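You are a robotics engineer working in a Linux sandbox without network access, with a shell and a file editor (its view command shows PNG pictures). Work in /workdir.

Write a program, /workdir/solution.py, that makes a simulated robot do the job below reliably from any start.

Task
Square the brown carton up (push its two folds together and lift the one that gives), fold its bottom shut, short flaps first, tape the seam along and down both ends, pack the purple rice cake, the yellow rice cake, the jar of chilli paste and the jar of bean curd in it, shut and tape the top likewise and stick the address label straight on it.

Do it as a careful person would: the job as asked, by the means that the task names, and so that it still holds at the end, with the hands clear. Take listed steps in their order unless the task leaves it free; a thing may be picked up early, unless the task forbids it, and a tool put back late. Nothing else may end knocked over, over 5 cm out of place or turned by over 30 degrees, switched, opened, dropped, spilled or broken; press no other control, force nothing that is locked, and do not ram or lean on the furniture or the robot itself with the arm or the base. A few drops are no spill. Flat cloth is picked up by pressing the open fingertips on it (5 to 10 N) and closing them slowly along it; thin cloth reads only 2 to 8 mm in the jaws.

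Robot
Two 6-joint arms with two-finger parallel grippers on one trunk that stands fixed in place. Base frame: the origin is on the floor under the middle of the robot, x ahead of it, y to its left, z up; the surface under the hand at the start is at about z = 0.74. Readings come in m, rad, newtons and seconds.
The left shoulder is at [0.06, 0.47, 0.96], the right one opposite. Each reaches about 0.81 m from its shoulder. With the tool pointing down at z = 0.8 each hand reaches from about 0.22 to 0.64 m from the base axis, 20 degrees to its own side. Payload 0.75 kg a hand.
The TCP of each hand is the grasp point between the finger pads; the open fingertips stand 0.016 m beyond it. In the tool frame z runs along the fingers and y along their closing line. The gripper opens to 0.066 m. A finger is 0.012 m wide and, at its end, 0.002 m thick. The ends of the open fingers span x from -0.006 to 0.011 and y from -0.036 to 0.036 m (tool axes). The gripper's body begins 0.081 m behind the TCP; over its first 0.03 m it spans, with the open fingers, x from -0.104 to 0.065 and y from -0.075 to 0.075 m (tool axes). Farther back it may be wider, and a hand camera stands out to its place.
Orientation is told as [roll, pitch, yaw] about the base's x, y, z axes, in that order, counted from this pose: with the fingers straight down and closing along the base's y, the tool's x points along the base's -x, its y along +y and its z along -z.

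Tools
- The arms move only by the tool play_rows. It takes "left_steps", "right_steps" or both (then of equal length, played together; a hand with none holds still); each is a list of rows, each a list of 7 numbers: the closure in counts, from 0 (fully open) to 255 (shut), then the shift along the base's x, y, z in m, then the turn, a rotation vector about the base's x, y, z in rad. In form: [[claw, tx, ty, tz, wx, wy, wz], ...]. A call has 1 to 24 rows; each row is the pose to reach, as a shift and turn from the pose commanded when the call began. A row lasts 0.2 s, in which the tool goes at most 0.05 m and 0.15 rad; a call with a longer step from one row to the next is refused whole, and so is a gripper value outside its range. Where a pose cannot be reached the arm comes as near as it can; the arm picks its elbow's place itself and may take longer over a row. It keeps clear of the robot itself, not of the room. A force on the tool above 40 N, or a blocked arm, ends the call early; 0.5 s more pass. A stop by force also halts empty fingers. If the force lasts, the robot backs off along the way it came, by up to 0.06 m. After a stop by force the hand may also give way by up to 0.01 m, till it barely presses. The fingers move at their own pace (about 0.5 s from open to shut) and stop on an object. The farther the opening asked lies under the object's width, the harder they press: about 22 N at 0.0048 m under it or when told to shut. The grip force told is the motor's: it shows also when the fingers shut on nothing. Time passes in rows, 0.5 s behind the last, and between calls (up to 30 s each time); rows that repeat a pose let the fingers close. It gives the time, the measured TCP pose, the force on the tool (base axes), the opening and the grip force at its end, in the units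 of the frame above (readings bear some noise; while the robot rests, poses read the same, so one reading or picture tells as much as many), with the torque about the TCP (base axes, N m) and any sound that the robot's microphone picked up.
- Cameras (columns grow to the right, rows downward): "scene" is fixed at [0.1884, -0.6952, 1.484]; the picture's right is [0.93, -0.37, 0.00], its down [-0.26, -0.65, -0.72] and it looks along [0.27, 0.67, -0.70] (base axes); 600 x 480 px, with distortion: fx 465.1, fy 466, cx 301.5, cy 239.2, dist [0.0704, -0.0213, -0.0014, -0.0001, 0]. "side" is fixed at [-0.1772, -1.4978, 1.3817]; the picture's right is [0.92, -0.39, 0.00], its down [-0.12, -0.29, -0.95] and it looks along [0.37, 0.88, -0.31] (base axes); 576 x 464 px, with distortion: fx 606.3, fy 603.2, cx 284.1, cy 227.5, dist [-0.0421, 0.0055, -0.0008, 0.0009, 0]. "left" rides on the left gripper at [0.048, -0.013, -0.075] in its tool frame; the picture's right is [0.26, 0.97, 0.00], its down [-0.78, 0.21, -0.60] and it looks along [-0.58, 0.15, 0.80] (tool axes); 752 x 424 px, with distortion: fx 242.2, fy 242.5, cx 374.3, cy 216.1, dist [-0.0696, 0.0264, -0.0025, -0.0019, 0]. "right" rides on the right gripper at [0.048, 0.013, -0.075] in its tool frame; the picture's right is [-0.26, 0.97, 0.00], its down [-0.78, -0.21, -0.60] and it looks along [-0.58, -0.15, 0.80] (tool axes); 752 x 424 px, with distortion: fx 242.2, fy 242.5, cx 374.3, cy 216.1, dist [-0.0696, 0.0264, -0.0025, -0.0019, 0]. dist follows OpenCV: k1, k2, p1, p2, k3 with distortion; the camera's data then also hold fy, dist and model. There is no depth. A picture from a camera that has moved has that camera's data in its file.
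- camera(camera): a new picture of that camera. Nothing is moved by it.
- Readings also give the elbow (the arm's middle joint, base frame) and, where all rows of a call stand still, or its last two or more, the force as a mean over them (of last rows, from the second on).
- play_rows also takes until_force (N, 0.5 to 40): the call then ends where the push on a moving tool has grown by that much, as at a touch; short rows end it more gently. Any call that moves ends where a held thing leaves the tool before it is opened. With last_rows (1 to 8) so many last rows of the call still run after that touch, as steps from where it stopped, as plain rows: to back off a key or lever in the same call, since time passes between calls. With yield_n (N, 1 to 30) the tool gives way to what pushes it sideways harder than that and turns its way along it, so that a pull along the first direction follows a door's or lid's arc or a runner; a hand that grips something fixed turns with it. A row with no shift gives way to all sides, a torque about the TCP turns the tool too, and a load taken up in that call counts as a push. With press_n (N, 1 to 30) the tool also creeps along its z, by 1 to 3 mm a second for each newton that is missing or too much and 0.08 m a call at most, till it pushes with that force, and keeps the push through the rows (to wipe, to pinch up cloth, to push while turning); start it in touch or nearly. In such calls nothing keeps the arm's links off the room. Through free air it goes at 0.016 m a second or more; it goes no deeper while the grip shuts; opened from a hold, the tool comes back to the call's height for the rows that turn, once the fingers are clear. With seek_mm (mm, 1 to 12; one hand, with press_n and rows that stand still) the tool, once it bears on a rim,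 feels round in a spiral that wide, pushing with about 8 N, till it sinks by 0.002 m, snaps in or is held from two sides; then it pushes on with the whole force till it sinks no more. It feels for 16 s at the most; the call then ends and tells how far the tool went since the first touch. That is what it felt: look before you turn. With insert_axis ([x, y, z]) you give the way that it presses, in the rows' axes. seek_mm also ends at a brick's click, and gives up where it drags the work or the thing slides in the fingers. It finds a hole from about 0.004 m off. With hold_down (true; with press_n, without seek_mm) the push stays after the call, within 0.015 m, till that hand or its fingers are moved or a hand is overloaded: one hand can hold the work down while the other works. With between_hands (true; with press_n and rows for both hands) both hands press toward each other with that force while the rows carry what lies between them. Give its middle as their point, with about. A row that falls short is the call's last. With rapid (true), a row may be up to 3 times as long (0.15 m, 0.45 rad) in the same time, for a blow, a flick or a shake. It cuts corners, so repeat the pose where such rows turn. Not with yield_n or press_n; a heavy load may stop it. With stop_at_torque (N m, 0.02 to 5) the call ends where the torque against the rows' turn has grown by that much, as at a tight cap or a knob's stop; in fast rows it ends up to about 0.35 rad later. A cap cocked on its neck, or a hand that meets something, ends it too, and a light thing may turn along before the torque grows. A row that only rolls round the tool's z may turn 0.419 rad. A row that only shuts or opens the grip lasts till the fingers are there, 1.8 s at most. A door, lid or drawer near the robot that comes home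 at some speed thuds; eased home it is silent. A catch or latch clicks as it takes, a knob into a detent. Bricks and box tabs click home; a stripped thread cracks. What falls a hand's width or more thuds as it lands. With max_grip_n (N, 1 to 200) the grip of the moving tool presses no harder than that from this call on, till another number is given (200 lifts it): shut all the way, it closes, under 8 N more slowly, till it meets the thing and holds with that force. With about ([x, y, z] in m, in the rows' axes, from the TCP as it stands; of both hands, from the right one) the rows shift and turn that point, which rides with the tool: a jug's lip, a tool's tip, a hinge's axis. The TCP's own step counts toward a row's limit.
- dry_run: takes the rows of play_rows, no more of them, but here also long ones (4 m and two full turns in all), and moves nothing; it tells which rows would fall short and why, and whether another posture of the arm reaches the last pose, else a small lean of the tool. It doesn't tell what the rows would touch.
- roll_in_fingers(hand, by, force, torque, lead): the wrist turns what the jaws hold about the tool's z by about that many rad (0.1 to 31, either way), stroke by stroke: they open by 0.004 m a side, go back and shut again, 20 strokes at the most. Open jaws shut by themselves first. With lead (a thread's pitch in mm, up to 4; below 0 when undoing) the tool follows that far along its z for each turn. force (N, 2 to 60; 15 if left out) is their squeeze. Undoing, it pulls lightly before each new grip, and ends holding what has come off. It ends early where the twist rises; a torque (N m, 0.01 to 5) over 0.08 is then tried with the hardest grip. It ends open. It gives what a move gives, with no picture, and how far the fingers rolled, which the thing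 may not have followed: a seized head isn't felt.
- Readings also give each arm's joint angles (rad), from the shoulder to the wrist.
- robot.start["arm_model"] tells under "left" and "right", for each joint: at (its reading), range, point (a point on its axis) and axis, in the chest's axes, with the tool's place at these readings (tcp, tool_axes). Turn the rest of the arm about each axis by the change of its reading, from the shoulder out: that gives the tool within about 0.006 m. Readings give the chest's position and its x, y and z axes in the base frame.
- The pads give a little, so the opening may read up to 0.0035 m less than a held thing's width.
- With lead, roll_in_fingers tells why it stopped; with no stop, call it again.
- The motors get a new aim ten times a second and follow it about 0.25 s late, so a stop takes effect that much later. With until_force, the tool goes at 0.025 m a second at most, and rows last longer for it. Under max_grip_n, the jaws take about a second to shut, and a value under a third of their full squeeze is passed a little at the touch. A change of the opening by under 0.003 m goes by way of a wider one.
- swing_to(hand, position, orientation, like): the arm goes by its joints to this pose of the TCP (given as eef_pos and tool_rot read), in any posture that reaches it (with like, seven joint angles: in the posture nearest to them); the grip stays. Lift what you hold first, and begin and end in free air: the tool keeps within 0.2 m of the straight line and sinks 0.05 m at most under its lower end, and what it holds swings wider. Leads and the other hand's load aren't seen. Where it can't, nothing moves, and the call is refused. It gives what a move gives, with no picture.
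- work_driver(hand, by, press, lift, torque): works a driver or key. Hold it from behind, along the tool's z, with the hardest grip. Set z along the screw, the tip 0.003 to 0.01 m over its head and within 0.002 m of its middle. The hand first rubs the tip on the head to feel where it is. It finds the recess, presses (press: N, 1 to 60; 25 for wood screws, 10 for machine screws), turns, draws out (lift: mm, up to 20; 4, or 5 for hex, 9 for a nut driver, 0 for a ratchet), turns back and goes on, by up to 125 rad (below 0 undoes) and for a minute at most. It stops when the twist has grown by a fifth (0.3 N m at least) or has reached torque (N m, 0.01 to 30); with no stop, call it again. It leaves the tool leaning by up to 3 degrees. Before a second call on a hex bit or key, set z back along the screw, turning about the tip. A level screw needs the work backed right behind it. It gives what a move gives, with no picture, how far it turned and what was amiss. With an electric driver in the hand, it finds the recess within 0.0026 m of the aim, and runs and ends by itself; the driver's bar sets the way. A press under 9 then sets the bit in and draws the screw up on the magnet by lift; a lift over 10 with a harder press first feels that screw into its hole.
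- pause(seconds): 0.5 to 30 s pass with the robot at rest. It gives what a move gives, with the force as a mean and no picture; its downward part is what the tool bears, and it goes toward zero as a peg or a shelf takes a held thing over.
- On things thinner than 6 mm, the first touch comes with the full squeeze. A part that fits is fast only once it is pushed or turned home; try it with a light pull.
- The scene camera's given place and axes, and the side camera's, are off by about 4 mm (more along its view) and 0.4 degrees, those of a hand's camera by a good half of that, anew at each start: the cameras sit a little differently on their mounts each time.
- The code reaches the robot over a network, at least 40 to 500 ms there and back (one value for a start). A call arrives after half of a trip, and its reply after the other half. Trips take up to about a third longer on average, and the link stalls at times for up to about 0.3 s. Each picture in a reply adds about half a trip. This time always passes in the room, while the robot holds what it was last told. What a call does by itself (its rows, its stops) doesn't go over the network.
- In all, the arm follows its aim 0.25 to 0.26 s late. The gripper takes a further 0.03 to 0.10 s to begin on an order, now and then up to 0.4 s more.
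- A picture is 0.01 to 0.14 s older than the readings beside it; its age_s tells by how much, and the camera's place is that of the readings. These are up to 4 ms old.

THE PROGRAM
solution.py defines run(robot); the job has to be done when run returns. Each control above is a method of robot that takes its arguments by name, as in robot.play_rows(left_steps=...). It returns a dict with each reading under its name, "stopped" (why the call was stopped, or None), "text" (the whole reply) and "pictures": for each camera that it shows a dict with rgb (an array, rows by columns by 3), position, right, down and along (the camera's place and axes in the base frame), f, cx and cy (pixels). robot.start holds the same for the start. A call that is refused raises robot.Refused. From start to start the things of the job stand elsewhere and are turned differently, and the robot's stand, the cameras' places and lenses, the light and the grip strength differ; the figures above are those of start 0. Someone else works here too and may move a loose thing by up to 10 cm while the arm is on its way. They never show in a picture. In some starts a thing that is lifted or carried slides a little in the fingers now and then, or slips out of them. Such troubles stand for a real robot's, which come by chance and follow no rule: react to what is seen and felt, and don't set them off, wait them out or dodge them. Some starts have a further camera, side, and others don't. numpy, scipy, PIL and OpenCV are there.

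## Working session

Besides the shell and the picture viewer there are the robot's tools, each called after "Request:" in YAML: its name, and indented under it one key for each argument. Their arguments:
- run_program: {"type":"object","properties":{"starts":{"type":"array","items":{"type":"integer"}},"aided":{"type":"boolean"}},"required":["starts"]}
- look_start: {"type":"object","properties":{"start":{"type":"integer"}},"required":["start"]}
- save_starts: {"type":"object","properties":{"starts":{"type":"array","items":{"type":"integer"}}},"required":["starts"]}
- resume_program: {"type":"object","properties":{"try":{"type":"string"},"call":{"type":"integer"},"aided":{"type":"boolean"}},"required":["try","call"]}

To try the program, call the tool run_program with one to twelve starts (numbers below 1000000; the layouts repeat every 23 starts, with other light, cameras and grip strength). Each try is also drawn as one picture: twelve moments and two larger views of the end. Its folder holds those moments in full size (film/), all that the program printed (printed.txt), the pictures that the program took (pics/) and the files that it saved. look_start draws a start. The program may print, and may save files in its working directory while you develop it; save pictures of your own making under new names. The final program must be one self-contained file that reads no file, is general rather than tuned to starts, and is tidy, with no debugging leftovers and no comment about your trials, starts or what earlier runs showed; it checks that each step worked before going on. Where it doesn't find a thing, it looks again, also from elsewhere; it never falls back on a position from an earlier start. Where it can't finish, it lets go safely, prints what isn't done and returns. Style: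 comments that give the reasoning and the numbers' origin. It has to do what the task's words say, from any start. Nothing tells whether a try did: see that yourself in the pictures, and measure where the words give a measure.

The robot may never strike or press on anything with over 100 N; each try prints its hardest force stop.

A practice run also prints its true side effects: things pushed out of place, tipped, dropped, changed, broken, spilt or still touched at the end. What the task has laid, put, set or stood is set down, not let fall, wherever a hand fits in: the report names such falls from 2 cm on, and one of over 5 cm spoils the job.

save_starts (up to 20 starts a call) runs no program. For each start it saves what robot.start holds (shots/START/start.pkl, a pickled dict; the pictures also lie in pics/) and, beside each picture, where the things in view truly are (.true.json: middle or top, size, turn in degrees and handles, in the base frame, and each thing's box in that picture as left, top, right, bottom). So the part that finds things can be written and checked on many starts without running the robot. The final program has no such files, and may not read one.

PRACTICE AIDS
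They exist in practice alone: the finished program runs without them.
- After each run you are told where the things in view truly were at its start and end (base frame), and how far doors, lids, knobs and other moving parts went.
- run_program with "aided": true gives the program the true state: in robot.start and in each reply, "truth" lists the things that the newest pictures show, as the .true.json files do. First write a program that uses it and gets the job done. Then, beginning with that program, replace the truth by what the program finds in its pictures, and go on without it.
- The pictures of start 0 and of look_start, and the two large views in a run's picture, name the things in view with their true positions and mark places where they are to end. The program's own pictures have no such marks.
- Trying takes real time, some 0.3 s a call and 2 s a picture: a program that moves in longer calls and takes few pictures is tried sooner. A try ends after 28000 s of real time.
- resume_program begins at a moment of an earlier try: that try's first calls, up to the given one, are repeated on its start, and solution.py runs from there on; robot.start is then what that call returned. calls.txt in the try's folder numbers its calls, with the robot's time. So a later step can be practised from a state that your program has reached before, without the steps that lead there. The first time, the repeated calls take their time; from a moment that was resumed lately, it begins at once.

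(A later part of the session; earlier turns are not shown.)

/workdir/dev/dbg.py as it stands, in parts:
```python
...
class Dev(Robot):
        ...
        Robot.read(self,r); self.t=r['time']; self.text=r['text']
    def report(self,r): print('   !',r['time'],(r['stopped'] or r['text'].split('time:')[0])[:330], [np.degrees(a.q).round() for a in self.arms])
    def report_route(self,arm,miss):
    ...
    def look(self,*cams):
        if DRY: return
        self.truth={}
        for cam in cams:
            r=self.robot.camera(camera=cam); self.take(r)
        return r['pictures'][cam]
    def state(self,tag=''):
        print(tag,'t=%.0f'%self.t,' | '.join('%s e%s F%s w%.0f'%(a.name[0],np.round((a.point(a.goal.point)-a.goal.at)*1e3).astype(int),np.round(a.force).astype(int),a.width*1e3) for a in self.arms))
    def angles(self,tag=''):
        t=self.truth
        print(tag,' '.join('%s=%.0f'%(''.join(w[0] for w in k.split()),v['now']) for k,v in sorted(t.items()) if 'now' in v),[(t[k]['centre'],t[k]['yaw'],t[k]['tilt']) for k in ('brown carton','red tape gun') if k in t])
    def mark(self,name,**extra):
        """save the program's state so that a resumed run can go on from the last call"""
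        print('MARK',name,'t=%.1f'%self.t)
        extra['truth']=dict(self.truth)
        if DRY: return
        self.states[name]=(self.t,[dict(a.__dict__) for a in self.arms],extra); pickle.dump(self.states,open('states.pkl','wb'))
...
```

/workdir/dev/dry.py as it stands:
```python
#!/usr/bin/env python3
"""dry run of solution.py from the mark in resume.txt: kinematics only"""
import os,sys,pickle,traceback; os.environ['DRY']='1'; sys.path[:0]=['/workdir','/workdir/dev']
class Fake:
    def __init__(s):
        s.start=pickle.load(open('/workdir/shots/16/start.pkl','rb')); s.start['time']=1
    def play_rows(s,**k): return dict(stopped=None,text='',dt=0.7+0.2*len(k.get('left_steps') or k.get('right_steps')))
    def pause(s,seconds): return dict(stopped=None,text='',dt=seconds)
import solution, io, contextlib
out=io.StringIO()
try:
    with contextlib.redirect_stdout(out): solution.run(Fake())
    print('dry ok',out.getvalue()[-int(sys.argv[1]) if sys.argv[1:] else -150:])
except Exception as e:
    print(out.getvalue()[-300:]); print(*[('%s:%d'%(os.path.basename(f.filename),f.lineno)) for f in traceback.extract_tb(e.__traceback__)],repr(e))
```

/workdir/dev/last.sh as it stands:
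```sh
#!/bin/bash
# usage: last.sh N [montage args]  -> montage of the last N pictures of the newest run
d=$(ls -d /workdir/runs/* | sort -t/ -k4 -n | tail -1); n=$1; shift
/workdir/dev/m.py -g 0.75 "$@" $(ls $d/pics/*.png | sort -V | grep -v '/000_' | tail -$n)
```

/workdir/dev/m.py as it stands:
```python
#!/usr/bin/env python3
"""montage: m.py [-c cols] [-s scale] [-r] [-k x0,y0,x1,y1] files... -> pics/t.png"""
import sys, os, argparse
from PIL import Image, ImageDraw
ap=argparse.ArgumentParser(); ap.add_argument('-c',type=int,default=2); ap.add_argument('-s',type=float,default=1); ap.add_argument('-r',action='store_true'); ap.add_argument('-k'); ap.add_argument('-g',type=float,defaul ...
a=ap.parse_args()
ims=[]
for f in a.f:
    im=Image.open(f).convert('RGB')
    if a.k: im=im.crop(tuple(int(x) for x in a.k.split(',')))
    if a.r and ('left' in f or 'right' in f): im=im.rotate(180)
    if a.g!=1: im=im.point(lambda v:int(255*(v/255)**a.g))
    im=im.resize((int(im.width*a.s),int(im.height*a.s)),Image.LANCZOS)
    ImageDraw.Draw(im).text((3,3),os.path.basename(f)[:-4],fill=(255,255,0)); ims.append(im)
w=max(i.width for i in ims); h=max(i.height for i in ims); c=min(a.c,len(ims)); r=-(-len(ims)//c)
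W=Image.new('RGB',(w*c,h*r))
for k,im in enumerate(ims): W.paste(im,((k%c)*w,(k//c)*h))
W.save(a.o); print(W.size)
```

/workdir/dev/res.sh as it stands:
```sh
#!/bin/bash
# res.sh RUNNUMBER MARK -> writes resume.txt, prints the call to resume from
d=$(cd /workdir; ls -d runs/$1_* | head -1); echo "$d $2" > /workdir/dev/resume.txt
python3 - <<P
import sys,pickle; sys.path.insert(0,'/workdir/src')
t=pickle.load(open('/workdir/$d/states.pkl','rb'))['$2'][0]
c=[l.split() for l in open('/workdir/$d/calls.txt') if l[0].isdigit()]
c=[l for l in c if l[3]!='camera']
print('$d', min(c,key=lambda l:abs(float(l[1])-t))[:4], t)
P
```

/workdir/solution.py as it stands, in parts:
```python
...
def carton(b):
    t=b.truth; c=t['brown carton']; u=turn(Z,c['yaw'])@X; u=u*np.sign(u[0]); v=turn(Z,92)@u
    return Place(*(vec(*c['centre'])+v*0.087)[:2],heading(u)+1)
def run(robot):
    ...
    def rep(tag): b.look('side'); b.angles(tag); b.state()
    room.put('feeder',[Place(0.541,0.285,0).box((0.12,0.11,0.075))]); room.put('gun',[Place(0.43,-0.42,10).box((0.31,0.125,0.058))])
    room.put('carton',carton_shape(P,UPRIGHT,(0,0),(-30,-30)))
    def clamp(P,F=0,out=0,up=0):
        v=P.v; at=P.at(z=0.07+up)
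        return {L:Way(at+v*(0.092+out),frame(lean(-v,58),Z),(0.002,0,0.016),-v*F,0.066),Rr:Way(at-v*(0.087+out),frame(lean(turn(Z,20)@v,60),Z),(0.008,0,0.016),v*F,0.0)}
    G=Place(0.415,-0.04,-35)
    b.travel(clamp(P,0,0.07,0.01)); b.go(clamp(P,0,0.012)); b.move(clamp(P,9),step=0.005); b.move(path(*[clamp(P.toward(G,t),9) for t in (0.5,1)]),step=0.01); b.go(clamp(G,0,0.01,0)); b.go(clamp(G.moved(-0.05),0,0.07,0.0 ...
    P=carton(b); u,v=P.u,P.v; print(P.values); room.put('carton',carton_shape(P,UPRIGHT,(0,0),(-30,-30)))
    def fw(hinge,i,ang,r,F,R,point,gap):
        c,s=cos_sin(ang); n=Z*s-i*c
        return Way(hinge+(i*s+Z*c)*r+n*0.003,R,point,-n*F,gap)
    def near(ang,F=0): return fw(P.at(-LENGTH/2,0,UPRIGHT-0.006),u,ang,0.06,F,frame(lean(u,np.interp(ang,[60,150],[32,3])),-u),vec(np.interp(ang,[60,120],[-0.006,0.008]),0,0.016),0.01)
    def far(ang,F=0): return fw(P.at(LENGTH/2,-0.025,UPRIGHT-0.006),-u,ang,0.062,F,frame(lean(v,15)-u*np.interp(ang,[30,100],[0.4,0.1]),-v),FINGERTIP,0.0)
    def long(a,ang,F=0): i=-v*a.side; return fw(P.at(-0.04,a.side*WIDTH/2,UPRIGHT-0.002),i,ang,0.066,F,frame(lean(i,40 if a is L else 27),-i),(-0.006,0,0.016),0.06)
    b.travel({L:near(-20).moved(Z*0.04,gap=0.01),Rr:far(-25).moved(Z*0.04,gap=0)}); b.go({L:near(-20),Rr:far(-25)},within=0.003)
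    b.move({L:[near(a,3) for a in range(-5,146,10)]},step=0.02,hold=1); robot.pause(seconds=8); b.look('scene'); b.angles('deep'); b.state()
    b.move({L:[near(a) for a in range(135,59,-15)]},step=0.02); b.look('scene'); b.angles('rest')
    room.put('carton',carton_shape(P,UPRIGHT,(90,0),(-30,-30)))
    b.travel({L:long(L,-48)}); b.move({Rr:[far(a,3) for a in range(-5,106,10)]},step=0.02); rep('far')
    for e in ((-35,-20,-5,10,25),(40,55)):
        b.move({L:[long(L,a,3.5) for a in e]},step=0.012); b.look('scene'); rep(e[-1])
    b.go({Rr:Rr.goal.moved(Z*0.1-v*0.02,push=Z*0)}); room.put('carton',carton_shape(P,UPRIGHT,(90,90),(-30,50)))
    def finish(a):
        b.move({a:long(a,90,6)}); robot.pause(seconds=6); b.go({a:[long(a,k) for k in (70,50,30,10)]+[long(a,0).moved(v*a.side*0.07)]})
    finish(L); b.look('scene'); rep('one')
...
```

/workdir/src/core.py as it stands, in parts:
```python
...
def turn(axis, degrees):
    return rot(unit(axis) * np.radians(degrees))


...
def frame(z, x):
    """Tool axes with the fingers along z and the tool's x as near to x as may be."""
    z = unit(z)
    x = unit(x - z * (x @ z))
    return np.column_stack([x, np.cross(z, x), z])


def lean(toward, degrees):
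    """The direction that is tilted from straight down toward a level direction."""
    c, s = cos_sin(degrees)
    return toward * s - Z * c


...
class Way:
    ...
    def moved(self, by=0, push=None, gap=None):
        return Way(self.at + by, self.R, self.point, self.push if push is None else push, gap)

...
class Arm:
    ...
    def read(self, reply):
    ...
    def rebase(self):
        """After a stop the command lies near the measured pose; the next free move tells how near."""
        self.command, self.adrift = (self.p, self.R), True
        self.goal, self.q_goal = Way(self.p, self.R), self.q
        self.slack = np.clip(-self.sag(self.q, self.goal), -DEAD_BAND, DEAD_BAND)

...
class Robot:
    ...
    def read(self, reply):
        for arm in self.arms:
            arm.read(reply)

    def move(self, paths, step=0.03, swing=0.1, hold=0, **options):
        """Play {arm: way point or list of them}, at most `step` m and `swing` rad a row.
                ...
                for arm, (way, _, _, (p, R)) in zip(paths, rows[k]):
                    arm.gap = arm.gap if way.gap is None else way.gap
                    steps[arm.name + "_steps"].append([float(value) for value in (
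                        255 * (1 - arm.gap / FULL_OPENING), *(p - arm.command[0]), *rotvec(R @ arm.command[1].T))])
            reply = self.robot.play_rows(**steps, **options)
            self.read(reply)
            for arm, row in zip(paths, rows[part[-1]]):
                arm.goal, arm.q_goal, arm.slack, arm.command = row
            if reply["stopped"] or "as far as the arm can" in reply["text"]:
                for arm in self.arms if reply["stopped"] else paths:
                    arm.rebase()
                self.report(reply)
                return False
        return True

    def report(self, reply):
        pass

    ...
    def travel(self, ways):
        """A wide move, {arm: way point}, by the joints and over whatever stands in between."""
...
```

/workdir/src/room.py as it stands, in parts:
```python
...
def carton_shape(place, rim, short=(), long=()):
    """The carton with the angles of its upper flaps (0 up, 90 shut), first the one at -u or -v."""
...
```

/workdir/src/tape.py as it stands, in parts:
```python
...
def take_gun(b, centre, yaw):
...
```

Request:
resume_program:
  try: "056_start16"
  call: 297
  aided: true

```text
start 16: the program crashed; ended at 553 s after 46 calls; force stops 0; side effects: none; picture: runs/058_start16/film.png
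truly, at the start (base frame, m): brown carton middle [0.41, -0.015, 0.742], turned -90.0 degrees; purple rice cake middle [0.335, 0.185, 0.758], turned -87.0 degrees; brown carton inside top [0.36, -0.015, 0.828], turned -90.0 degrees; yellow rice cake middle [0.302, 0.298, 0.758], turned -35.0 degrees; jar of chilli paste middle [0.42, 0.278, 0.769], turned 174.0 degrees; jar of bean curd middle [0.616, 0.156, 0.769], turned 180.0 degrees; address label middle [0.515, 0.285, 0.815], turned -90.0 degrees; brown carton left bottom flap middle [0.315, 0.02, 0.749], turned to 0.0 degrees (shut 90.0, open 0.0); brown carton front bottom flap middle [0.311, -0.015, 0.742], turned to 0.0 degrees (shut 90.0, open 0.0); brown carton left wall middle [0.41, 0.02, 0.749], turned to 2.0 degrees (shut 90.0, open 0.0); brown carton back bottom flap middle [0.311, -0.185, 0.752], turned to 0.0 degrees (shut 90.0, open 0.0); brown carton back wall middle [0.41, -0.185, 0.752], turned to 178.0 degrees (shut 90.0, open 0.0); brown carton left top flap middle [0.505, 0.02, 0.749], turned to 0.0 degrees (shut 90.0, open 0.0); brown carton front top flap middle [0.509, -0.015, 0.742], turned to 0.0 degrees (shut 90.0, open 0.0); brown carton right bottom flap middle [0.315, -0.22, 0.745], turned to -0.0 degrees (shut 90.0, open 0.0); brown carton right wall middle [0.41, -0.22, 0.745], turned to 2.0 degrees (shut 90.0, open 0.0)
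truly, at the end (base frame, m): brown carton middle [0.436, -0.094, 0.797], turned -157.0 degrees; purple rice cake middle [0.381, 0.014, 0.765], turned 112.0 degrees; brown carton inside top [0.402, -0.014, 0.748], turned -157.0 degrees; yellow rice cake middle [0.412, -0.057, 0.765], turned 113.0 degrees; jar of chilli paste middle [0.495, -0.025, 0.776], turned -153.0 degrees; jar of bean curd middle [0.465, 0.045, 0.776], turned -131.0 degrees; address label middle [0.506, 0.312, 0.815], turned -97.0 degrees; red tape gun middle [0.438, -0.414, 0.769], turned 10.0 degrees; brown carton left top flap middle [0.51, 0.032, 0.892], turned to 1.4 degrees (shut 90.0, open 0.0); label feeder middle [0.532, 0.309, 0.777], turned -97.0 degrees; brown carton left wall middle [0.511, 0.032, 0.797], turned to 87.7 degrees (shut 90.0, open 0.0); brown carton back top flap middle [0.363, 0.061, 0.896], turned to 3.0 degrees (shut 90.0, open 0.0); brown carton back wall middle [0.362, 0.063, 0.797], turned to 92.3 degrees (shut 90.0, open 0.0); brown carton left bottom flap middle [0.472, 0.014, 0.745], turned to 89.7 degrees (shut 90.0, open 0.0); brown carton front top flap middle [0.436, -0.094, 0.896], turned to -0.4 degrees (shut 90.0, open 0.0); brown carton back bottom flap middle [0.379, 0.024, 0.742], turned to 90.0 degrees (shut 90.0, open 0.0)
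truly, parts that move: brown carton left bottom flap turns from 90 (shut) to 0 (open) degrees: 0 at the start, 0 to 89.8 on the way, 89.7 at the end; brown carton front bottom flap turns from 90 (shut) to 0 (open) degrees: 0 at the start, 0 to 90.1 on the way, 90 at the end; brown carton left wall turns from 90 (shut) to 0 (open) degrees: 2 at the start, 2 to 87.7 on the way, 87.7 at the end; brown carton back bottom flap turns from 90 (shut) to 0 (open) degrees: 0 at the start, 0 to 90.1 on the way, 90 at the end; brown carton back wall turns from 90 (shut) to 0 (open) degrees: 178 at the start, 92.3 to 178 on the way, 92.3 at the end; brown carton left top flap turns from 90 (shut) to 0 (open) degrees: 0 at the start, -2.7 to 1.6 on the way, 1.4 at the end; brown carton front top flap turns from 90 (shut) to 0 (open) degrees: 0 at the start, -26.8 to 33.3 on the way, -0.4 at the end; brown carton right bottom flap turns from 90 (shut) to 0 (open) degrees: -0 at the start, -0 to 89.8 on the way, 89.7 at the end
   ! 467.6 stopped in row 3 (left hand): the arm was blocked; the commanded pose is now the measured one [array([26., 54., 63., 60., 77., 62.]), array([ 37.,  30., 128., 127.,  45.,  20.])]
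shifted bbf=90 btf=-22 bw=92 fbf=90 ftf=-27 lbf=90 rbf=90 rtf=0 rw=88 [([0.357, -0.102, 0.797], 144.0, 90)]
 t=474 l e[-26 -27  -5] F[  4 -11  -7] w66 | r e[2 0 2] F[ 2  0 -2] w0
[  0.406  -0.03  -35.   ]
deep bbf=90 btf=23 bw=92 ftf=8 ltf=-1 lw=88 rbf=90 rtf=0 rw=88 [([0.433, -0.165, 0.797], -165.0, 90)]
 t=488 l e[ 10 -12  34] F[-1  5 21] w8 | r e[ 3 -6  0] F[0 0 2] w0
rest bbf=90 btf=3 bw=92 ftf=8 lbf=90 ltf=-1 lw=88 rtf=0 rw=88 [([0.433, -0.166, 0.797], -165.0, 90)]
   route of left short by 9 mm, t=498
far btf=3 bw=92 fbf=90 ftf=19 lbf=90 ltf=-1 lw=88 rbf=90 rtf=0 [([0.428, -0.103, 0.797], -153.0, 90)]
 t=510 l e[-2  0  4] F[0 0 2] w60 | r e[ 15 -11  14] F[-2 -7 21] w0
25 btf=9 bw=92 fbf=90 ftf=21 lbf=90 ltf=2 lw=88 rbf=90 rtf=0 [([0.425, -0.097, 0.797], -150.0, 90)]
 t=513 l e[34 27 -1] F[10  8  3] w61 | r e[11 -3 14] F[-3 -5 18] w0
55 btf=21 bw=92 fbf=90 ftf=21 lbf=90 ltf=2 lw=88 rbf=90 rtf=0 [([0.425, -0.097, 0.797], -150.0, 90)]
 t=514 l e[53 43  0] F[ 8 15  8] w62 | r e[11 -3 14] F[-1 -6 18] w0
one btf=3 bw=92 fbf=90 ftf=6 ltf=2 lw=88 rtf=0 rw=88 [([0.424, -0.112, 0.797], -154.0, 90)]
 t=526 l e[64 51 12] F[-5  2  1] w60 | r e[15  2 26] F[1 1 0] w0
   route of right short by 4 mm, t=526
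free btf=3 bw=92 ftf=-0 ltf=1 lw=88 rbf=90 rtf=-1 rw=88 [([0.436, -0.094, 0.797], -157.0, 90)]
 t=543 l e[65 51 12] F[-2  1  0] w60 | r e[13  3 25] F[ 1  2 -1] w60
MARK topshut t=542.7
   ! 553.4  [array([  18.,   45.,   51.,   39.,   89., -102.]), array([  3.,   4., 143.,  51.,   5., 124.])]
Traceback (most recent call last):
  File "solution.py", line 38, in run
    grip=take_gun(b,vec(0.438,-0.414,0.769),10); grip=gun_grip(52); room.drop('gun')
  File "/workdir/src/tape.py", line 31, in take_gun
    b.go({right: Way(at, axes)}, within=0.002)
    ~~~~^^^^^^^^^^^^^^^^^^^^^^^^^^^^^^^^^^^^^^
  File "/workdir/src/core.py", line 279, in go
    raise Failed("a hand met something on its way")
core.Failed: a hand met something on its way
```

```bash
cd /workdir && ls runs/058*/pics | head -40 && dev/m.py -g 0.75 -c 3 $(ls runs/058*/pics/*.png | sort -V | grep -v '/000_' | head -6); tail -50 runs/058*/calls.txt | head -30 | cut -c1-150
```

```text
360_side.json
360_side.png
369_scene.json
369_scene.png
371_scene.json
371_scene.png
375_side.json
375_side.png
377_scene.json
377_scene.png
378_side.json
378_side.png
380_scene.json
380_scene.png
381_side.json
381_side.png
386_scene.json
386_scene.png
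387_side.json
387_side.png
393_scene.json
393_scene.png
394_side.json
394_side.png
(1800, 960)
294 458.1 s play_rows
295 458.2 s camera
296 458.3 s camera
297 460.2 s play_rows
298 465.3 s play_rows
299 466.2 s play_rows
300 467.6 s play_rows
301 469.6 s play_rows
302 470.7 s play_rows
303 471.6 s play_rows
304 472.4 s play_rows
305 473.7 s play_rows
306 473.8 s camera
307 477.6 s play_rows
308 481.3 s play_rows
309 482.2 s play_rows
310 483.0 s play_rows
311 483.8 s play_rows
312 487.8 s play_rows
313 496.4 s pause
314 496.5 s camera
315 498.3 s play_rows
316 498.4 s camera
317 502.4 s play_rows
318 506.7 s play_rows
319 509.9 s play_rows
320 510.0 s camera
321 512.7 s play_rows
322 512.7 s camera
323 512.9 s camera
```

View /workdir/pics/t.png

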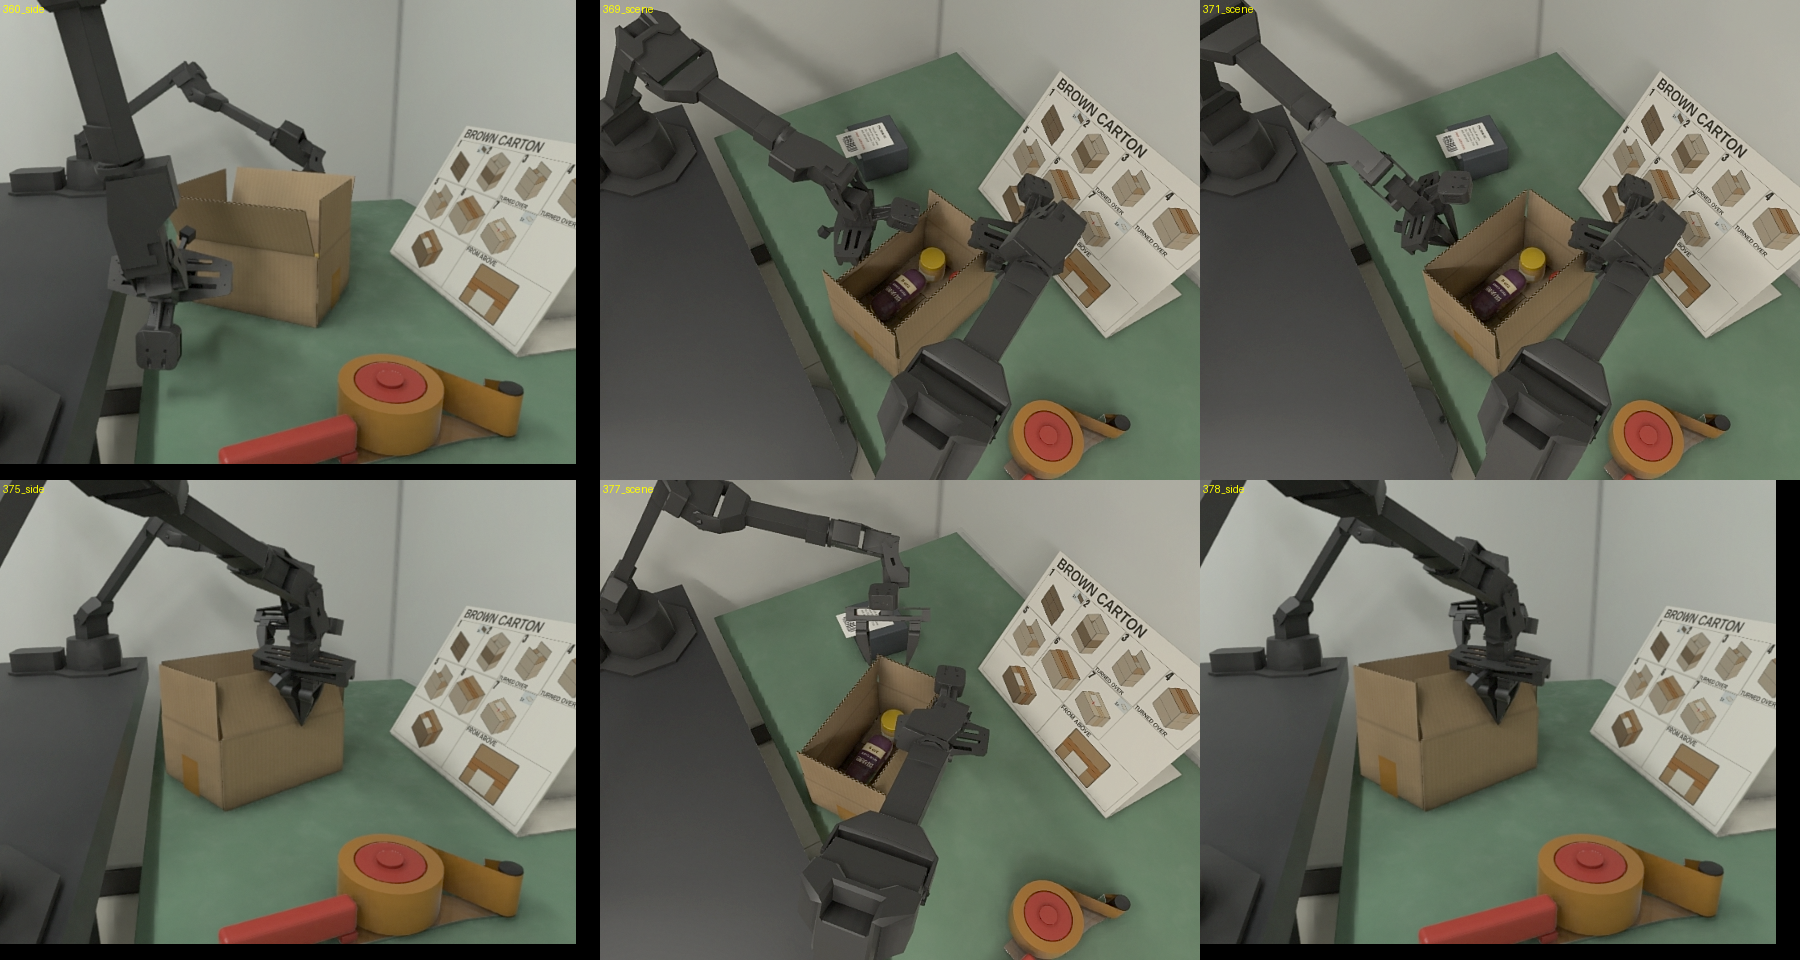

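```bash
cd /workdir && python3 - <<'E'
s=open('src/core.py').read()
s=s.replace('''            if reply["stopped"] or "as far as the arm can" in reply["text"]:
                for arm in self.arms if reply["stopped"] else paths:
                    arm.rebase()
                self.report(reply)
                return False
''','''            if "as far as the arm can" in reply["text"]:
                self.report(reply)
            if reply["stopped"]:
                for arm in self.arms:
                    arm.rebase()
                self.report(reply)
                return False
''')
open('src/core.py','w').write(s)
s=open('dev/dbg.py').read()
s=s.replace("""(r['stopped'] or r['text'].split('time:')[0])[:330]""","""(r['stopped'] or [l for l in r['text'].split('\\n') if 'as far as' in l][0])[:330]""")
open('dev/dbg.py','w').write(s)
s=open('solution.py').read()
a=s.index("    def clamp("); e=s.index("    P=carton(b); u,v=P.u,P.v; print")
s=s[:a]+"    b.look('scene')\n"+s[e:]
open('solution.py','w').write(s)
E
python3 dev/dry.py 100
```

```text
dry ok .769], 10.0, 0)]
 t=135 l e[0 0 0] F[ 3 -2  1] w66 | r e[0 0 0] F[-1  0  0] w60
MARK sealed t=135.4
```

Request:
resume_program:
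  try: "056_start16"
  call: 297
  aided: true

```text
start 16: the program ran to its end; ended at 628 s after 92 calls; force stops 1, the hardest at 47 N; side effects: none; picture: runs/059_start16/film.png
truly, at the start (base frame, m): brown carton middle [0.41, -0.015, 0.742], turned -90.0 degrees; purple rice cake middle [0.335, 0.185, 0.758], turned -87.0 degrees; brown carton inside top [0.36, -0.015, 0.828], turned -90.0 degrees; yellow rice cake middle [0.302, 0.298, 0.758], turned -35.0 degrees; jar of chilli paste middle [0.42, 0.278, 0.769], turned 174.0 degrees; jar of bean curd middle [0.616, 0.156, 0.769], turned 180.0 degrees; address label middle [0.515, 0.285, 0.815], turned -90.0 degrees; brown carton left bottom flap middle [0.315, 0.02, 0.749], turned to 0.0 degrees (shut 90.0, open 0.0); brown carton front bottom flap middle [0.311, -0.015, 0.742], turned to 0.0 degrees (shut 90.0, open 0.0); brown carton left wall middle [0.41, 0.02, 0.749], turned to 2.0 degrees (shut 90.0, open 0.0); brown carton back bottom flap middle [0.311, -0.185, 0.752], turned to 0.0 degrees (shut 90.0, open 0.0); brown carton back wall middle [0.41, -0.185, 0.752], turned to 178.0 degrees (shut 90.0, open 0.0); brown carton left top flap middle [0.505, 0.02, 0.749], turned to 0.0 degrees (shut 90.0, open 0.0); brown carton front top flap middle [0.509, -0.015, 0.742], turned to 0.0 degrees (shut 90.0, open 0.0); brown carton right bottom flap middle [0.315, -0.22, 0.745], turned to -0.0 degrees (shut 90.0, open 0.0); brown carton right wall middle [0.41, -0.22, 0.745], turned to 2.0 degrees (shut 90.0, open 0.0)
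truly, at the end (base frame, m): brown carton middle [0.235, 0.046, 0.797], turned 114.0 degrees; purple rice cake middle [0.307, 0.101, 0.764], turned 27.0 degrees; brown carton inside top [0.314, 0.082, 0.748], turned 114.0 degrees; yellow rice cake middle [0.256, 0.065, 0.765], turned 25.0 degrees; jar of chilli paste middle [0.294, -0.015, 0.776], turned 119.0 degrees; jar of bean curd middle [0.339, 0.011, 0.776], turned 147.0 degrees; address label middle [0.515, 0.285, 0.815], turned -90.0 degrees; brown carton front top flap middle [0.217, 0.038, 0.891], turned to -27.1 degrees (shut 90.0, open 0.0); brown carton right top flap middle [0.262, 0.196, 0.892], turned to -0.5 degrees (shut 90.0, open 0.0); brown carton left top flap middle [0.348, 0.004, 0.877], turned to 49.9 degrees (shut 90.0, open 0.0); brown carton right wall middle [0.262, 0.196, 0.797], turned to 87.8 degrees (shut 90.0, open 0.0); brown carton front bottom flap middle [0.274, 0.064, 0.742], turned to 90.0 degrees (shut 90.0, open 0.0); brown carton right bottom flap middle [0.281, 0.157, 0.745], turned to 89.7 degrees (shut 90.0, open 0.0); brown carton back top flap middle [0.405, 0.131, 0.893], turned to -22.7 degrees (shut 90.0, open 0.0); brown carton left wall middle [0.363, -0.026, 0.797], turned to 87.8 degrees (shut 90.0, open 0.0); brown carton back wall middle [0.39, 0.124, 0.797], turned to 92.2 degrees (shut 90.0, open 0.0)
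truly, parts that move: brown carton left bottom flap turns from 90 (shut) to 0 (open) degrees: 0 at the start, 0 to 89.8 on the way, 89.7 at the end; brown carton front bottom flap turns from 90 (shut) to 0 (open) degrees: 0 at the start, 0 to 90.1 on the way, 90 at the end; brown carton left wall turns from 90 (shut) to 0 (open) degrees: 2 at the start, 2 to 87.8 on the way, 87.8 at the end; brown carton back bottom flap turns from 90 (shut) to 0 (open) degrees: 0 at the start, 0 to 90.1 on the way, 90 at the end; brown carton back wall turns from 90 (shut) to 0 (open) degrees: 178 at the start, 92.2 to 178 on the way, 92.2 at the end; brown carton left top flap turns from 90 (shut) to 0 (open) degrees: 0 at the start, 0 to 85.5 on the way, 49.9 at the end; brown carton front top flap turns from 90 (shut) to 0 (open) degrees: 0 at the start, -41.1 to 0 on the way, -27.1 at the end; brown carton right bottom flap turns from 90 (shut) to 0 (open) degrees: -0 at the start, -0 to 89.8 on the way, 89.7 at the end
w=92 fbf=90 ftf=-27 lbf=90 ltf=24 lw=88 rtf=1 [([0.303, -0.077, 0.797], 151.0, 90)]
 t=496 l e[31 28  0] F[ 5 12  5] w60 | r e[12 -9 11] F[-2 -9 16] w0
one bbf=90 btf=-6 bw=92 fbf=90 ftf=-27 lbf=90 ltf=10 lw=88 [([0.27, -0.105, 0.797], 142.0, 90)]
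 t=508 l e[1 2 1] F[-4  0  0] w61 | r e[ 1 -3  1] F[ 2  0 -2] w0
   route of right short by 4 mm, t=508
free btf=-6 bw=92 fbf=90 ftf=-33 lbf=90 ltf=10 lw=88 rtf=1 [([0.27, -0.105, 0.797], 142.0, 90)]
 t=524 l e[2 2 1] F[-1  0  0] w61 | r e[-1  5 -2] F[1 3 0] w60
MARK topshut t=524.3
   ! 557.7 stopped in row 6 (left hand): the force on the tool passed its limit at 47 N (the readings are from after the stop); the commanded pose is now the measured one [array([ 77.,  14., 112., -63.,  30.,  91.]), array([ 22.,  -8., 114.,  28.,  43., -46.])]
near bbf=90 btf=-7 bw=92 ftf=-26 ltf=10 rbf=90 rtf=-8 rw=88 [([0.3, -0.085, 0.797], 147.0, 90), ([0.509, -0.186, 1.01], -176.0, 82)]
 t=562 l e[0 0 0] F[ 1 -1  1] w66 | r e[0 1 0] F[ 2  1 -4] w22
gun: phi 43 roller [-0.168  0.029  0.025] psi -10 tilt 82 near btf=-7 bw=92 fbf=90 ftf=-26 ltf=10 rbf=90 rtf=-8 rw=88 [([0.3, -0.085, 0.797], 147.0, 90), ([0.507, -0.176, 0.928], 144.0, 90)]
 t=565 l e[0 0 0] F[0 0 1] w66 | r e[1 0 1] F[-1 -1 -5] w22
gun: phi 43 roller [-0.147  0.002 -0.05 ] psi -15 tilt 90 on top bbf=90 btf=-7 bw=92 ftf=-26 ltf=11 lw=88 rbf=90 rtf=-1 rw=88 [([0.273, -0.069, 0.797], 145.0, 90), ([0.398, -0.088, 1.015], -31.0, 94)]
 t=572 l e[0 1 0] F[1 0 0] w66 | r e[  7 -18 -14] F[ 3 -6 -4] w22
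gun: phi 49 roller [-0.11  -0.013  0.011] psi 26 tilt 94 edge bbf=90 btf=-46 bw=92 fbf=90 ftf=-32 lbf=90 ltf=86 lw=88 rtf=-0 [([0.235, 0.046, 0.797], 114.0, 90), ([0.164, 0.097, 0.995], -23.0, 100)]
 t=589 l e[ 1  4 -2] F[0 0 9] w66 | r e[ -5  -2 -13] F[ 4 -5 -2] w22
gun: phi 56 roller [ 0.129 -0.041  0.013] psi 51 tilt 100 wall bbf=90 btf=-46 bw=92 fbf=90 ftf=-41 lbf=90 ltf=86 lw=88 rtf=-0 [([0.235, 0.046, 0.797], 114.0, 90), ([0.189, 0.096, 0.951], -25.0, 99)]
 t=593 l e[ 1  4 -2] F[ 1 -2  9] w66 | r e[ 36 -20   9] F[ 2 -1 -1] w22
gun: phi 56 roller [ 0.1   -0.052 -0.026] psi 55 tilt 99 cut bbf=90 btf=-46 bw=92 fbf=90 ftf=-27 lbf=90 ltf=86 lw=88 rbf=90 [([0.235, 0.046, 0.797], 114.0, 90), ([0.174, 0.091, 1.06], -14.0, 102)]
 t=597 l e[ 1  4 -2] F[ 0 -1  9] w66 | r e[ 0 -1 -2] F[ 0 -6 -6] w22
done btf=-23 bw=92 fbf=90 ftf=-27 ltf=50 lw=88 rbf=90 rtf=-0 rw=88 [([0.235, 0.046, 0.797], 114.0, 90)]
 t=628 l e[6 4 4] F[0 0 1] w66 | r e[-5  5 -1] F[ 0  0 -1] w60
MARK sealed t=627.5
```

```bash
cd /workdir && head -12 runs/059*/printed.txt | cut -c1-230; dev/m.py -g 0.75 -c 3 $(ls runs/059*/pics/*.png | sort -V | grep -v '/000_' | head -6)
```

```text
[  0.396  -0.022 -31.   ]
deep bbf=90 bw=92 fbf=90 ftf=-27 ltf=17 lw=88 rbf=90 rtf=12 rw=88 [([0.401, -0.128, 0.797], 143.0, 90)]
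 t=471 l e[-8 -5  3] F[-2  4  5] w10 | r e[ 16 -20   1] F[ 6 -2  0] w0
rest btf=-23 bw=92 ftf=-27 lbf=90 ltf=16 lw=88 rbf=90 rtf=1 rw=88 [([0.4, -0.127, 0.797], 143.0, 90)]
   route of left short by 9 mm, t=482
far bbf=90 btf=-23 bw=92 fbf=90 ftf=-27 lbf=90 ltf=20 lw=88 rtf=1 [([0.314, -0.05, 0.797], 136.0, 90)]
 t=492 l e[ 2  2 -2] F[ 1 -1  1] w60 | r e[ 16 -12  13] F[ 1 -6 19] w0
25 bbf=90 btf=3 bw=92 fbf=90 ftf=-27 lbf=90 ltf=22 lw=88 rtf=1 [([0.306, -0.065, 0.797], 145.0, 90)]
 t=494 l e[16 17  0] F[-1 14  5] w61 | r e[12 -8 12] F[-2 -6 17] w0
55 bbf=90 btf=3 bw=92 fbf=90 ftf=-27 lbf=90 ltf=24 lw=88 rtf=1 [([0.303, -0.077, 0.797], 151.0, 90)]
 t=496 l e[31 28  0] F[ 5 12  5] w60 | r e[12 -9 11] F[-2 -9 16] w0
one bbf=90 btf=-6 bw=92 fbf=90 ftf=-27 lbf=90 ltf=10 lw=88 [([0.27, -0.105, 0.797], 142.0, 90)]
(1800, 960)
```

View /workdir/pics/t.png

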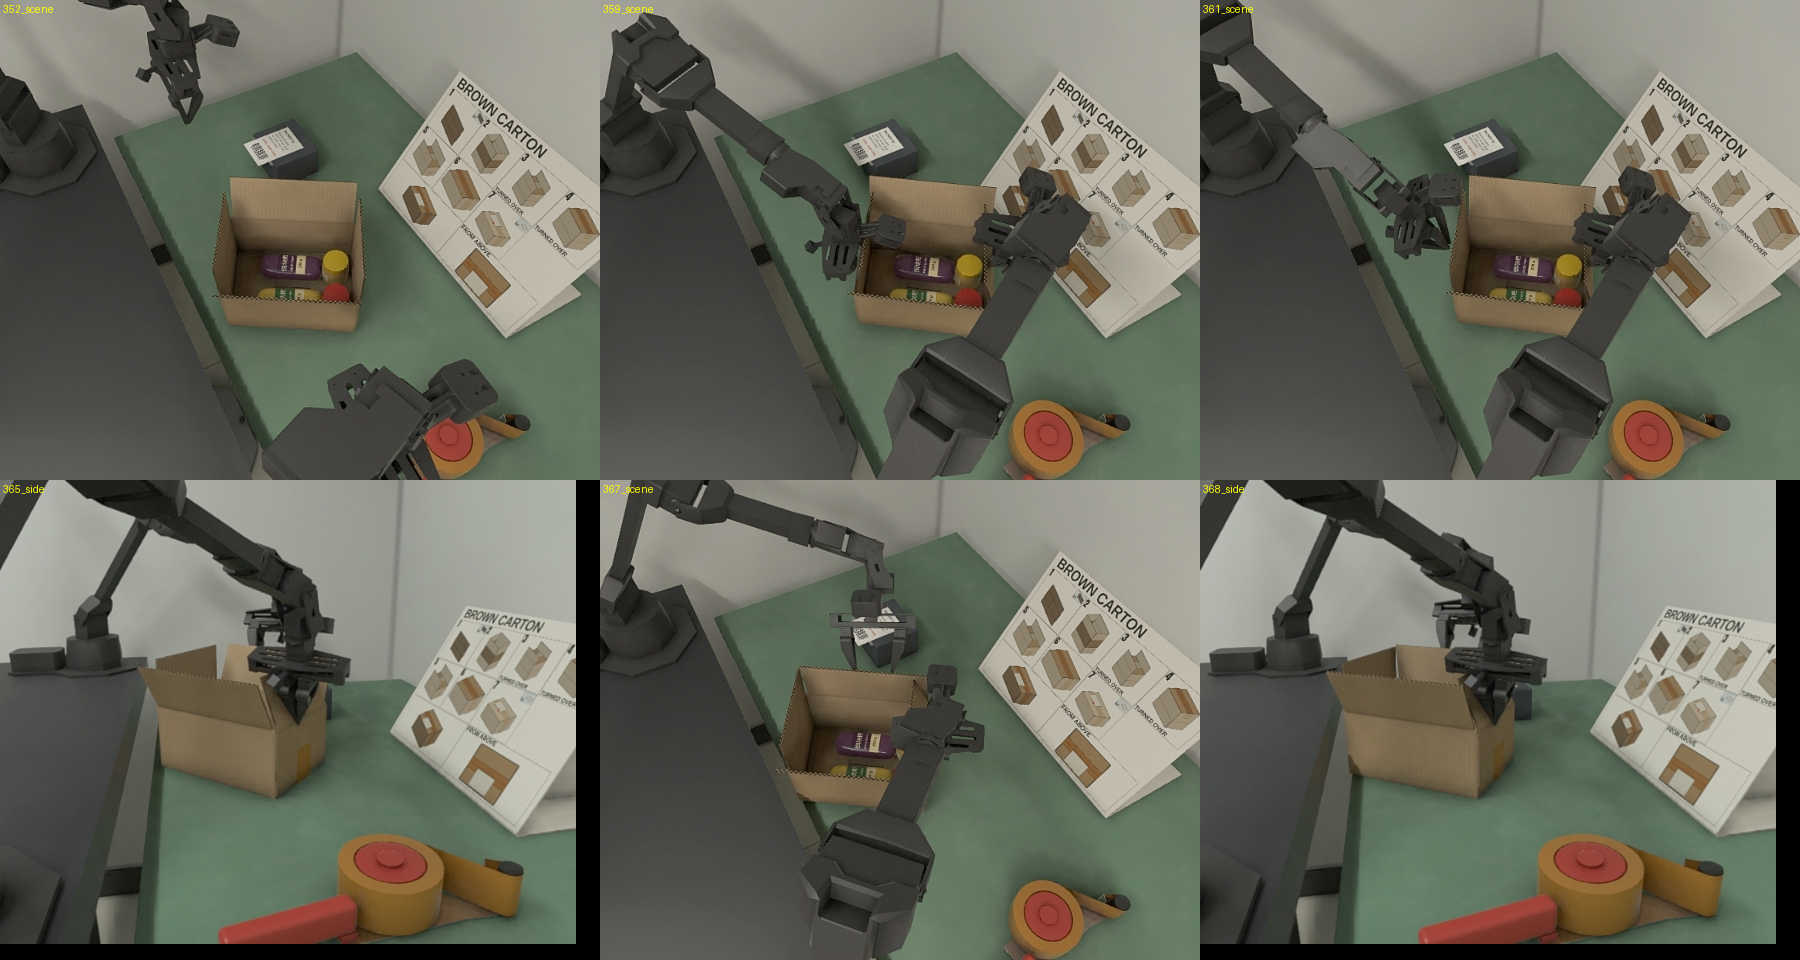

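```bash
cd /workdir
cp solution.py dev/exp_tape_top.py
python3 - <<'E'
s=open('solution.py').read()
a=s.index("    def far("); e=s.index("    grip=take_gun(")
new='''    RF=turn(u,20)@frame(lean(-u,40),-Z)
    def far(ang,F=0): return fw(P.at(LENGTH/2,np.interp(ang,[40,90],[-0.06,-0.029]),UPRIGHT-0.006),-u,ang,np.interp(ang,[40,90],[0.062,0.055]),F,RF,vec(np.interp(ang,[30,70],[-0.006,0.008]),-0.033,0.016),0.066)
    def long(a,x,h,H=0,V=0,at=0.0):
        i=-v*a.side; return Way(P.at(at,0,UPRIGHT)+i*(x-WIDTH/2-0.002)+Z*(h+0.002),frame(lean(i,np.interp(x,[0.02,0.06],[44,35])),Z),vec(0.008,0,0.016),i*H-Z*V,gap=0.06)
    STEPS=((0,0.068,3,0),(0.018,0.066,4,1),(0.033,0.06,4,1.5),(0.047,0.049,3,2.5),(0.058,0.034,2,3.5),(0.064,0.017,1,4),(0.066,0.0,0,7))
    b.travel({L:near(-20).moved(Z*0.04,gap=0.01),Rr:far(-20).moved(Z*0.04,gap=0.066)}); b.go({L:near(-20),Rr:far(-20)},within=0.003)
    b.move({L:[near(a,2) for a in range(-5,46,10)],Rr:[far(a,2) for a in range(-5,46,10)]},step=0.02); rep('45')
    b.move({L:[near(a,3) for a in range(55,96,10)],Rr:[far(a,3) for a in range(55,96,10)]},step=0.02); rep('95')
    b.move({L:[near(a,3) for a in range(105,146,10)]},step=0.02,hold=1); robot.pause(seconds=8); b.look('scene'); b.angles('deep'); b.state()
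    b.move({L:[near(a) for a in range(135,59,-15)]},step=0.02); b.look('scene'); b.angles('rest')
    P=carton(b); u,v=P.u,P.v; print(P.values); room.put('carton',carton_shape(P,UPRIGHT,(90,90),(-30,-30)))
    b.travel({L:long(L,-0.055,0.06)}); b.go({L:long(L,-0.05,0.06)},within=0.003)
    for part in (STEPS[:3],STEPS[3:]):
        b.move({L:[long(L,*k) for k in part]},step=0.012); rep('left')
    b.look('scene')
    b.go({Rr:[Rr.goal.moved(Z*0.02+u*0.02-v*0.02,push=Z*0),Rr.goal.moved(Z*0.06+u*0.07-v*0.04,push=Z*0)]}); room.put('carton',carton_shape(P,UPRIGHT,(90,90),(-30,90)))
    b.travel({Rr:long(Rr,-0.055,0.06)}); b.go({Rr:long(Rr,-0.05,0.06)},within=0.003)
    b.move({Rr:[long(Rr,*k) for k in STEPS]},step=0.012); rep('both'); robot.pause(seconds=6)
    b.go({a:[long(a,*k[:2]) for k in STEPS[-2:1:-1]]+[long(a,-0.03,0.08)] for a in b.arms}); b.look('scene'); rep('free')
    P=carton(b); u,v=P.u,P.v; room.put('carton',carton_shape(P,UPRIGHT,(90,90),(45,45)))
    b.mark('topshut',P=P)
'''
open('solution.py','w').write(s[:a]+new)
E
python3 dev/dry.py 100
```

```text
dry ok 0.769], 10.0, 0)]
 t=51 l e[0 0 0] F[ 3 -2  1] w60 | r e[0 0 0] F[-1  0  0] w60
MARK topshut t=50.6
```

Request:
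resume_program:
  try: "056_start16"
  call: 297
  aided: true

```text
start 16: the program ran to its end; ended at 528 s after 33 calls; force stops 0; side effects: none; picture: runs/060_start16/film.png
truly, at the start (base frame, m): brown carton middle [0.41, -0.015, 0.742], turned -90.0 degrees; purple rice cake middle [0.335, 0.185, 0.758], turned -87.0 degrees; brown carton inside top [0.36, -0.015, 0.828], turned -90.0 degrees; yellow rice cake middle [0.302, 0.298, 0.758], turned -35.0 degrees; jar of chilli paste middle [0.42, 0.278, 0.769], turned 174.0 degrees; jar of bean curd middle [0.616, 0.156, 0.769], turned 180.0 degrees; address label middle [0.515, 0.285, 0.815], turned -90.0 degrees; brown carton left bottom flap middle [0.315, 0.02, 0.749], turned to 0.0 degrees (shut 90.0, open 0.0); brown carton front bottom flap middle [0.311, -0.015, 0.742], turned to 0.0 degrees (shut 90.0, open 0.0); brown carton left wall middle [0.41, 0.02, 0.749], turned to 2.0 degrees (shut 90.0, open 0.0); brown carton back bottom flap middle [0.311, -0.185, 0.752], turned to 0.0 degrees (shut 90.0, open 0.0); brown carton back wall middle [0.41, -0.185, 0.752], turned to 178.0 degrees (shut 90.0, open 0.0); brown carton left top flap middle [0.505, 0.02, 0.749], turned to 0.0 degrees (shut 90.0, open 0.0); brown carton front top flap middle [0.509, -0.015, 0.742], turned to 0.0 degrees (shut 90.0, open 0.0); brown carton right bottom flap middle [0.315, -0.22, 0.745], turned to -0.0 degrees (shut 90.0, open 0.0); brown carton right wall middle [0.41, -0.22, 0.745], turned to 2.0 degrees (shut 90.0, open 0.0)
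truly, at the end (base frame, m): brown carton middle [0.344, -0.092, 0.797], turned 146.0 degrees; purple rice cake middle [0.409, 0.01, 0.765], turned 59.0 degrees; brown carton inside top [0.393, -0.02, 0.748], turned 146.0 degrees; yellow rice cake middle [0.364, -0.054, 0.765], turned 61.0 degrees; jar of chilli paste middle [0.438, -0.103, 0.776], turned 149.0 degrees; jar of bean curd middle [0.481, -0.041, 0.776], turned 171.0 degrees; address label middle [0.515, 0.285, 0.815], turned -90.0 degrees; brown carton front top flap middle [0.363, -0.064, 0.88], turned to 51.8 degrees (shut 90.0, open 0.0); brown carton back top flap middle [0.421, 0.023, 0.879], turned to 53.3 degrees (shut 90.0, open 0.0); brown carton back wall middle [0.441, 0.052, 0.797], turned to 90.3 degrees (shut 90.0, open 0.0); brown carton right top flap middle [0.327, 0.024, 0.851], turned to 87.7 degrees (shut 90.0, open 0.0); brown carton left top flap middle [0.457, -0.064, 0.851], turned to 87.6 degrees (shut 90.0, open 0.0); brown carton front bottom flap middle [0.368, -0.056, 0.742], turned to 90.0 degrees (shut 90.0, open 0.0); brown carton right wall middle [0.292, 0.049, 0.797], turned to 89.7 degrees (shut 90.0, open 0.0); brown carton back bottom flap middle [0.417, 0.016, 0.742], turned to 90.0 degrees (shut 90.0, open 0.0); brown carton left wall middle [0.493, -0.088, 0.797], turned to 89.7 degrees (shut 90.0, open 0.0)
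truly, parts that move: brown carton left bottom flap turns from 90 (shut) to 0 (open) degrees: 0 at the start, 0 to 89.8 on the way, 89.7 at the end; brown carton front bottom flap turns from 90 (shut) to 0 (open) degrees: 0 at the start, 0 to 90.1 on the way, 90 at the end; brown carton left wall turns from 90 (shut) to 0 (open) degrees: 2 at the start, 2 to 89.7 on the way, 89.7 at the end; brown carton back bottom flap turns from 90 (shut) to 0 (open) degrees: 0 at the start, 0 to 90.1 on the way, 90 at the end; brown carton back wall turns from 90 (shut) to 0 (open) degrees: 178 at the start, 90.3 to 178 on the way, 90.3 at the end; brown carton left top flap turns from 90 (shut) to 0 (open) degrees: 0 at the start, 0 to 107 on the way, 87.6 at the end; brown carton front top flap turns from 90 (shut) to 0 (open) degrees: 0 at the start, -27.2 to 90.3 on the way, 51.8 at the end; brown carton right bottom flap turns from 90 (shut) to 0 (open) degrees: -0 at the start, -0 to 89.8 on the way, 89.7 at the end
[  0.396  -0.022 -31.   ]
45 btf=-23 bw=92 ftf=-27 lbf=90 ltf=41 lw=88 rbf=90 rtf=44 rw=88 [([0.35, -0.097, 0.797], 146.0, 90)]
 t=471 l e[-4  0 -2] F[-5  5  2] w10 | r e[ 13 -14  -3] F[ 7 -3  1] w66
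95 btf=-23 bw=92 ftf=-26 lbf=90 ltf=104 lw=88 rbf=90 rtf=98 rw=88 [([0.35, -0.097, 0.797], 146.0, 90)]
 t=473 l e[-2  0 -1] F[-4  3  4] w10 | r e[ 15 -11   4] F[ 0 -5  9] w66
deep bbf=90 bw=92 fbf=90 ftf=-24 ltf=107 lw=88 rbf=90 rtf=140 rw=88 [([0.345, -0.092, 0.797], 146.0, 90)]
 t=475 l e[ 0 -1  0] F[0 2 1] w10 | r e[10 -5  1] F[ 1 -4  6] w66
rest btf=-23 fbf=90 ftf=-24 lbf=90 ltf=107 lw=88 rbf=90 rtf=84 rw=88 [([0.345, -0.092, 0.797], 146.0, 90)]
[  0.391  -0.018 -33.   ]
left bbf=90 btf=19 bw=91 fbf=90 ftf=-24 lbf=90 ltf=107 lw=89 rtf=84 [([0.345, -0.092, 0.797], 146.0, 90)]
 t=494 l e[5 5 0] F[2 5 2] w60 | r e[10 -4  0] F[ 3 -3  6] w66
left bbf=90 btf=90 bw=90 fbf=90 ftf=-24 lbf=90 ltf=107 lw=90 rtf=90 [([0.344, -0.092, 0.797], 146.0, 90)]
 t=496 l e[-3 -2 -2] F[ 1 -2  8] w60 | r e[ 9 -4  0] F[ 2 -3  7] w66
   route of right short by 7 mm, t=498
both bbf=90 btf=90 bw=90 fbf=90 ftf=90 ltf=90 rbf=90 rtf=90 rw=90 [([0.344, -0.092, 0.797], 146.0, 90)]
 t=518 l e[-3 -2 -2] F[0 0 9] w60 | r e[ 1 -3  6] F[-5 -9 20] w60
free bbf=90 btf=53 bw=90 fbf=90 ftf=52 ltf=88 lw=90 rbf=90 rtf=88 [([0.344, -0.092, 0.797], 146.0, 90)]
 t=527 l e[ 1  2 -2] F[-2  1 -1] w60 | r e[ 1  0 -1] F[ 1  2 -1] w60
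MARK topshut t=527.4
```

```bash
cd /workdir; dev/last.sh 9 -c 3 -s 0.8; dev/res.sh 060 topshut
python3 - <<'E'
s=open('dev/exp_tape_top.py').read()
a=s.index("    b.look('scene')\n"); e=s.index("    grip=take_gun(")
open('solution.py','w').write(s[:a]+"    u,v=P.u,P.v; room.put('carton',carton_shape(P,UPRIGHT,(90,90),(50,50)))\n"+s[e:])
E
python3 dev/dry.py 100
```

```text
(1440, 1152)
runs/060_start16 ['328', '527.4', 's', 'play_rows'] 527.4
dry ok .797], 146.0, 90)]
 t=91 l e[0 0 0] F[-2  1 -1] w66 | r e[0 0 0] F[ 1  2 -1] w60
MARK sealed t=91.2
```

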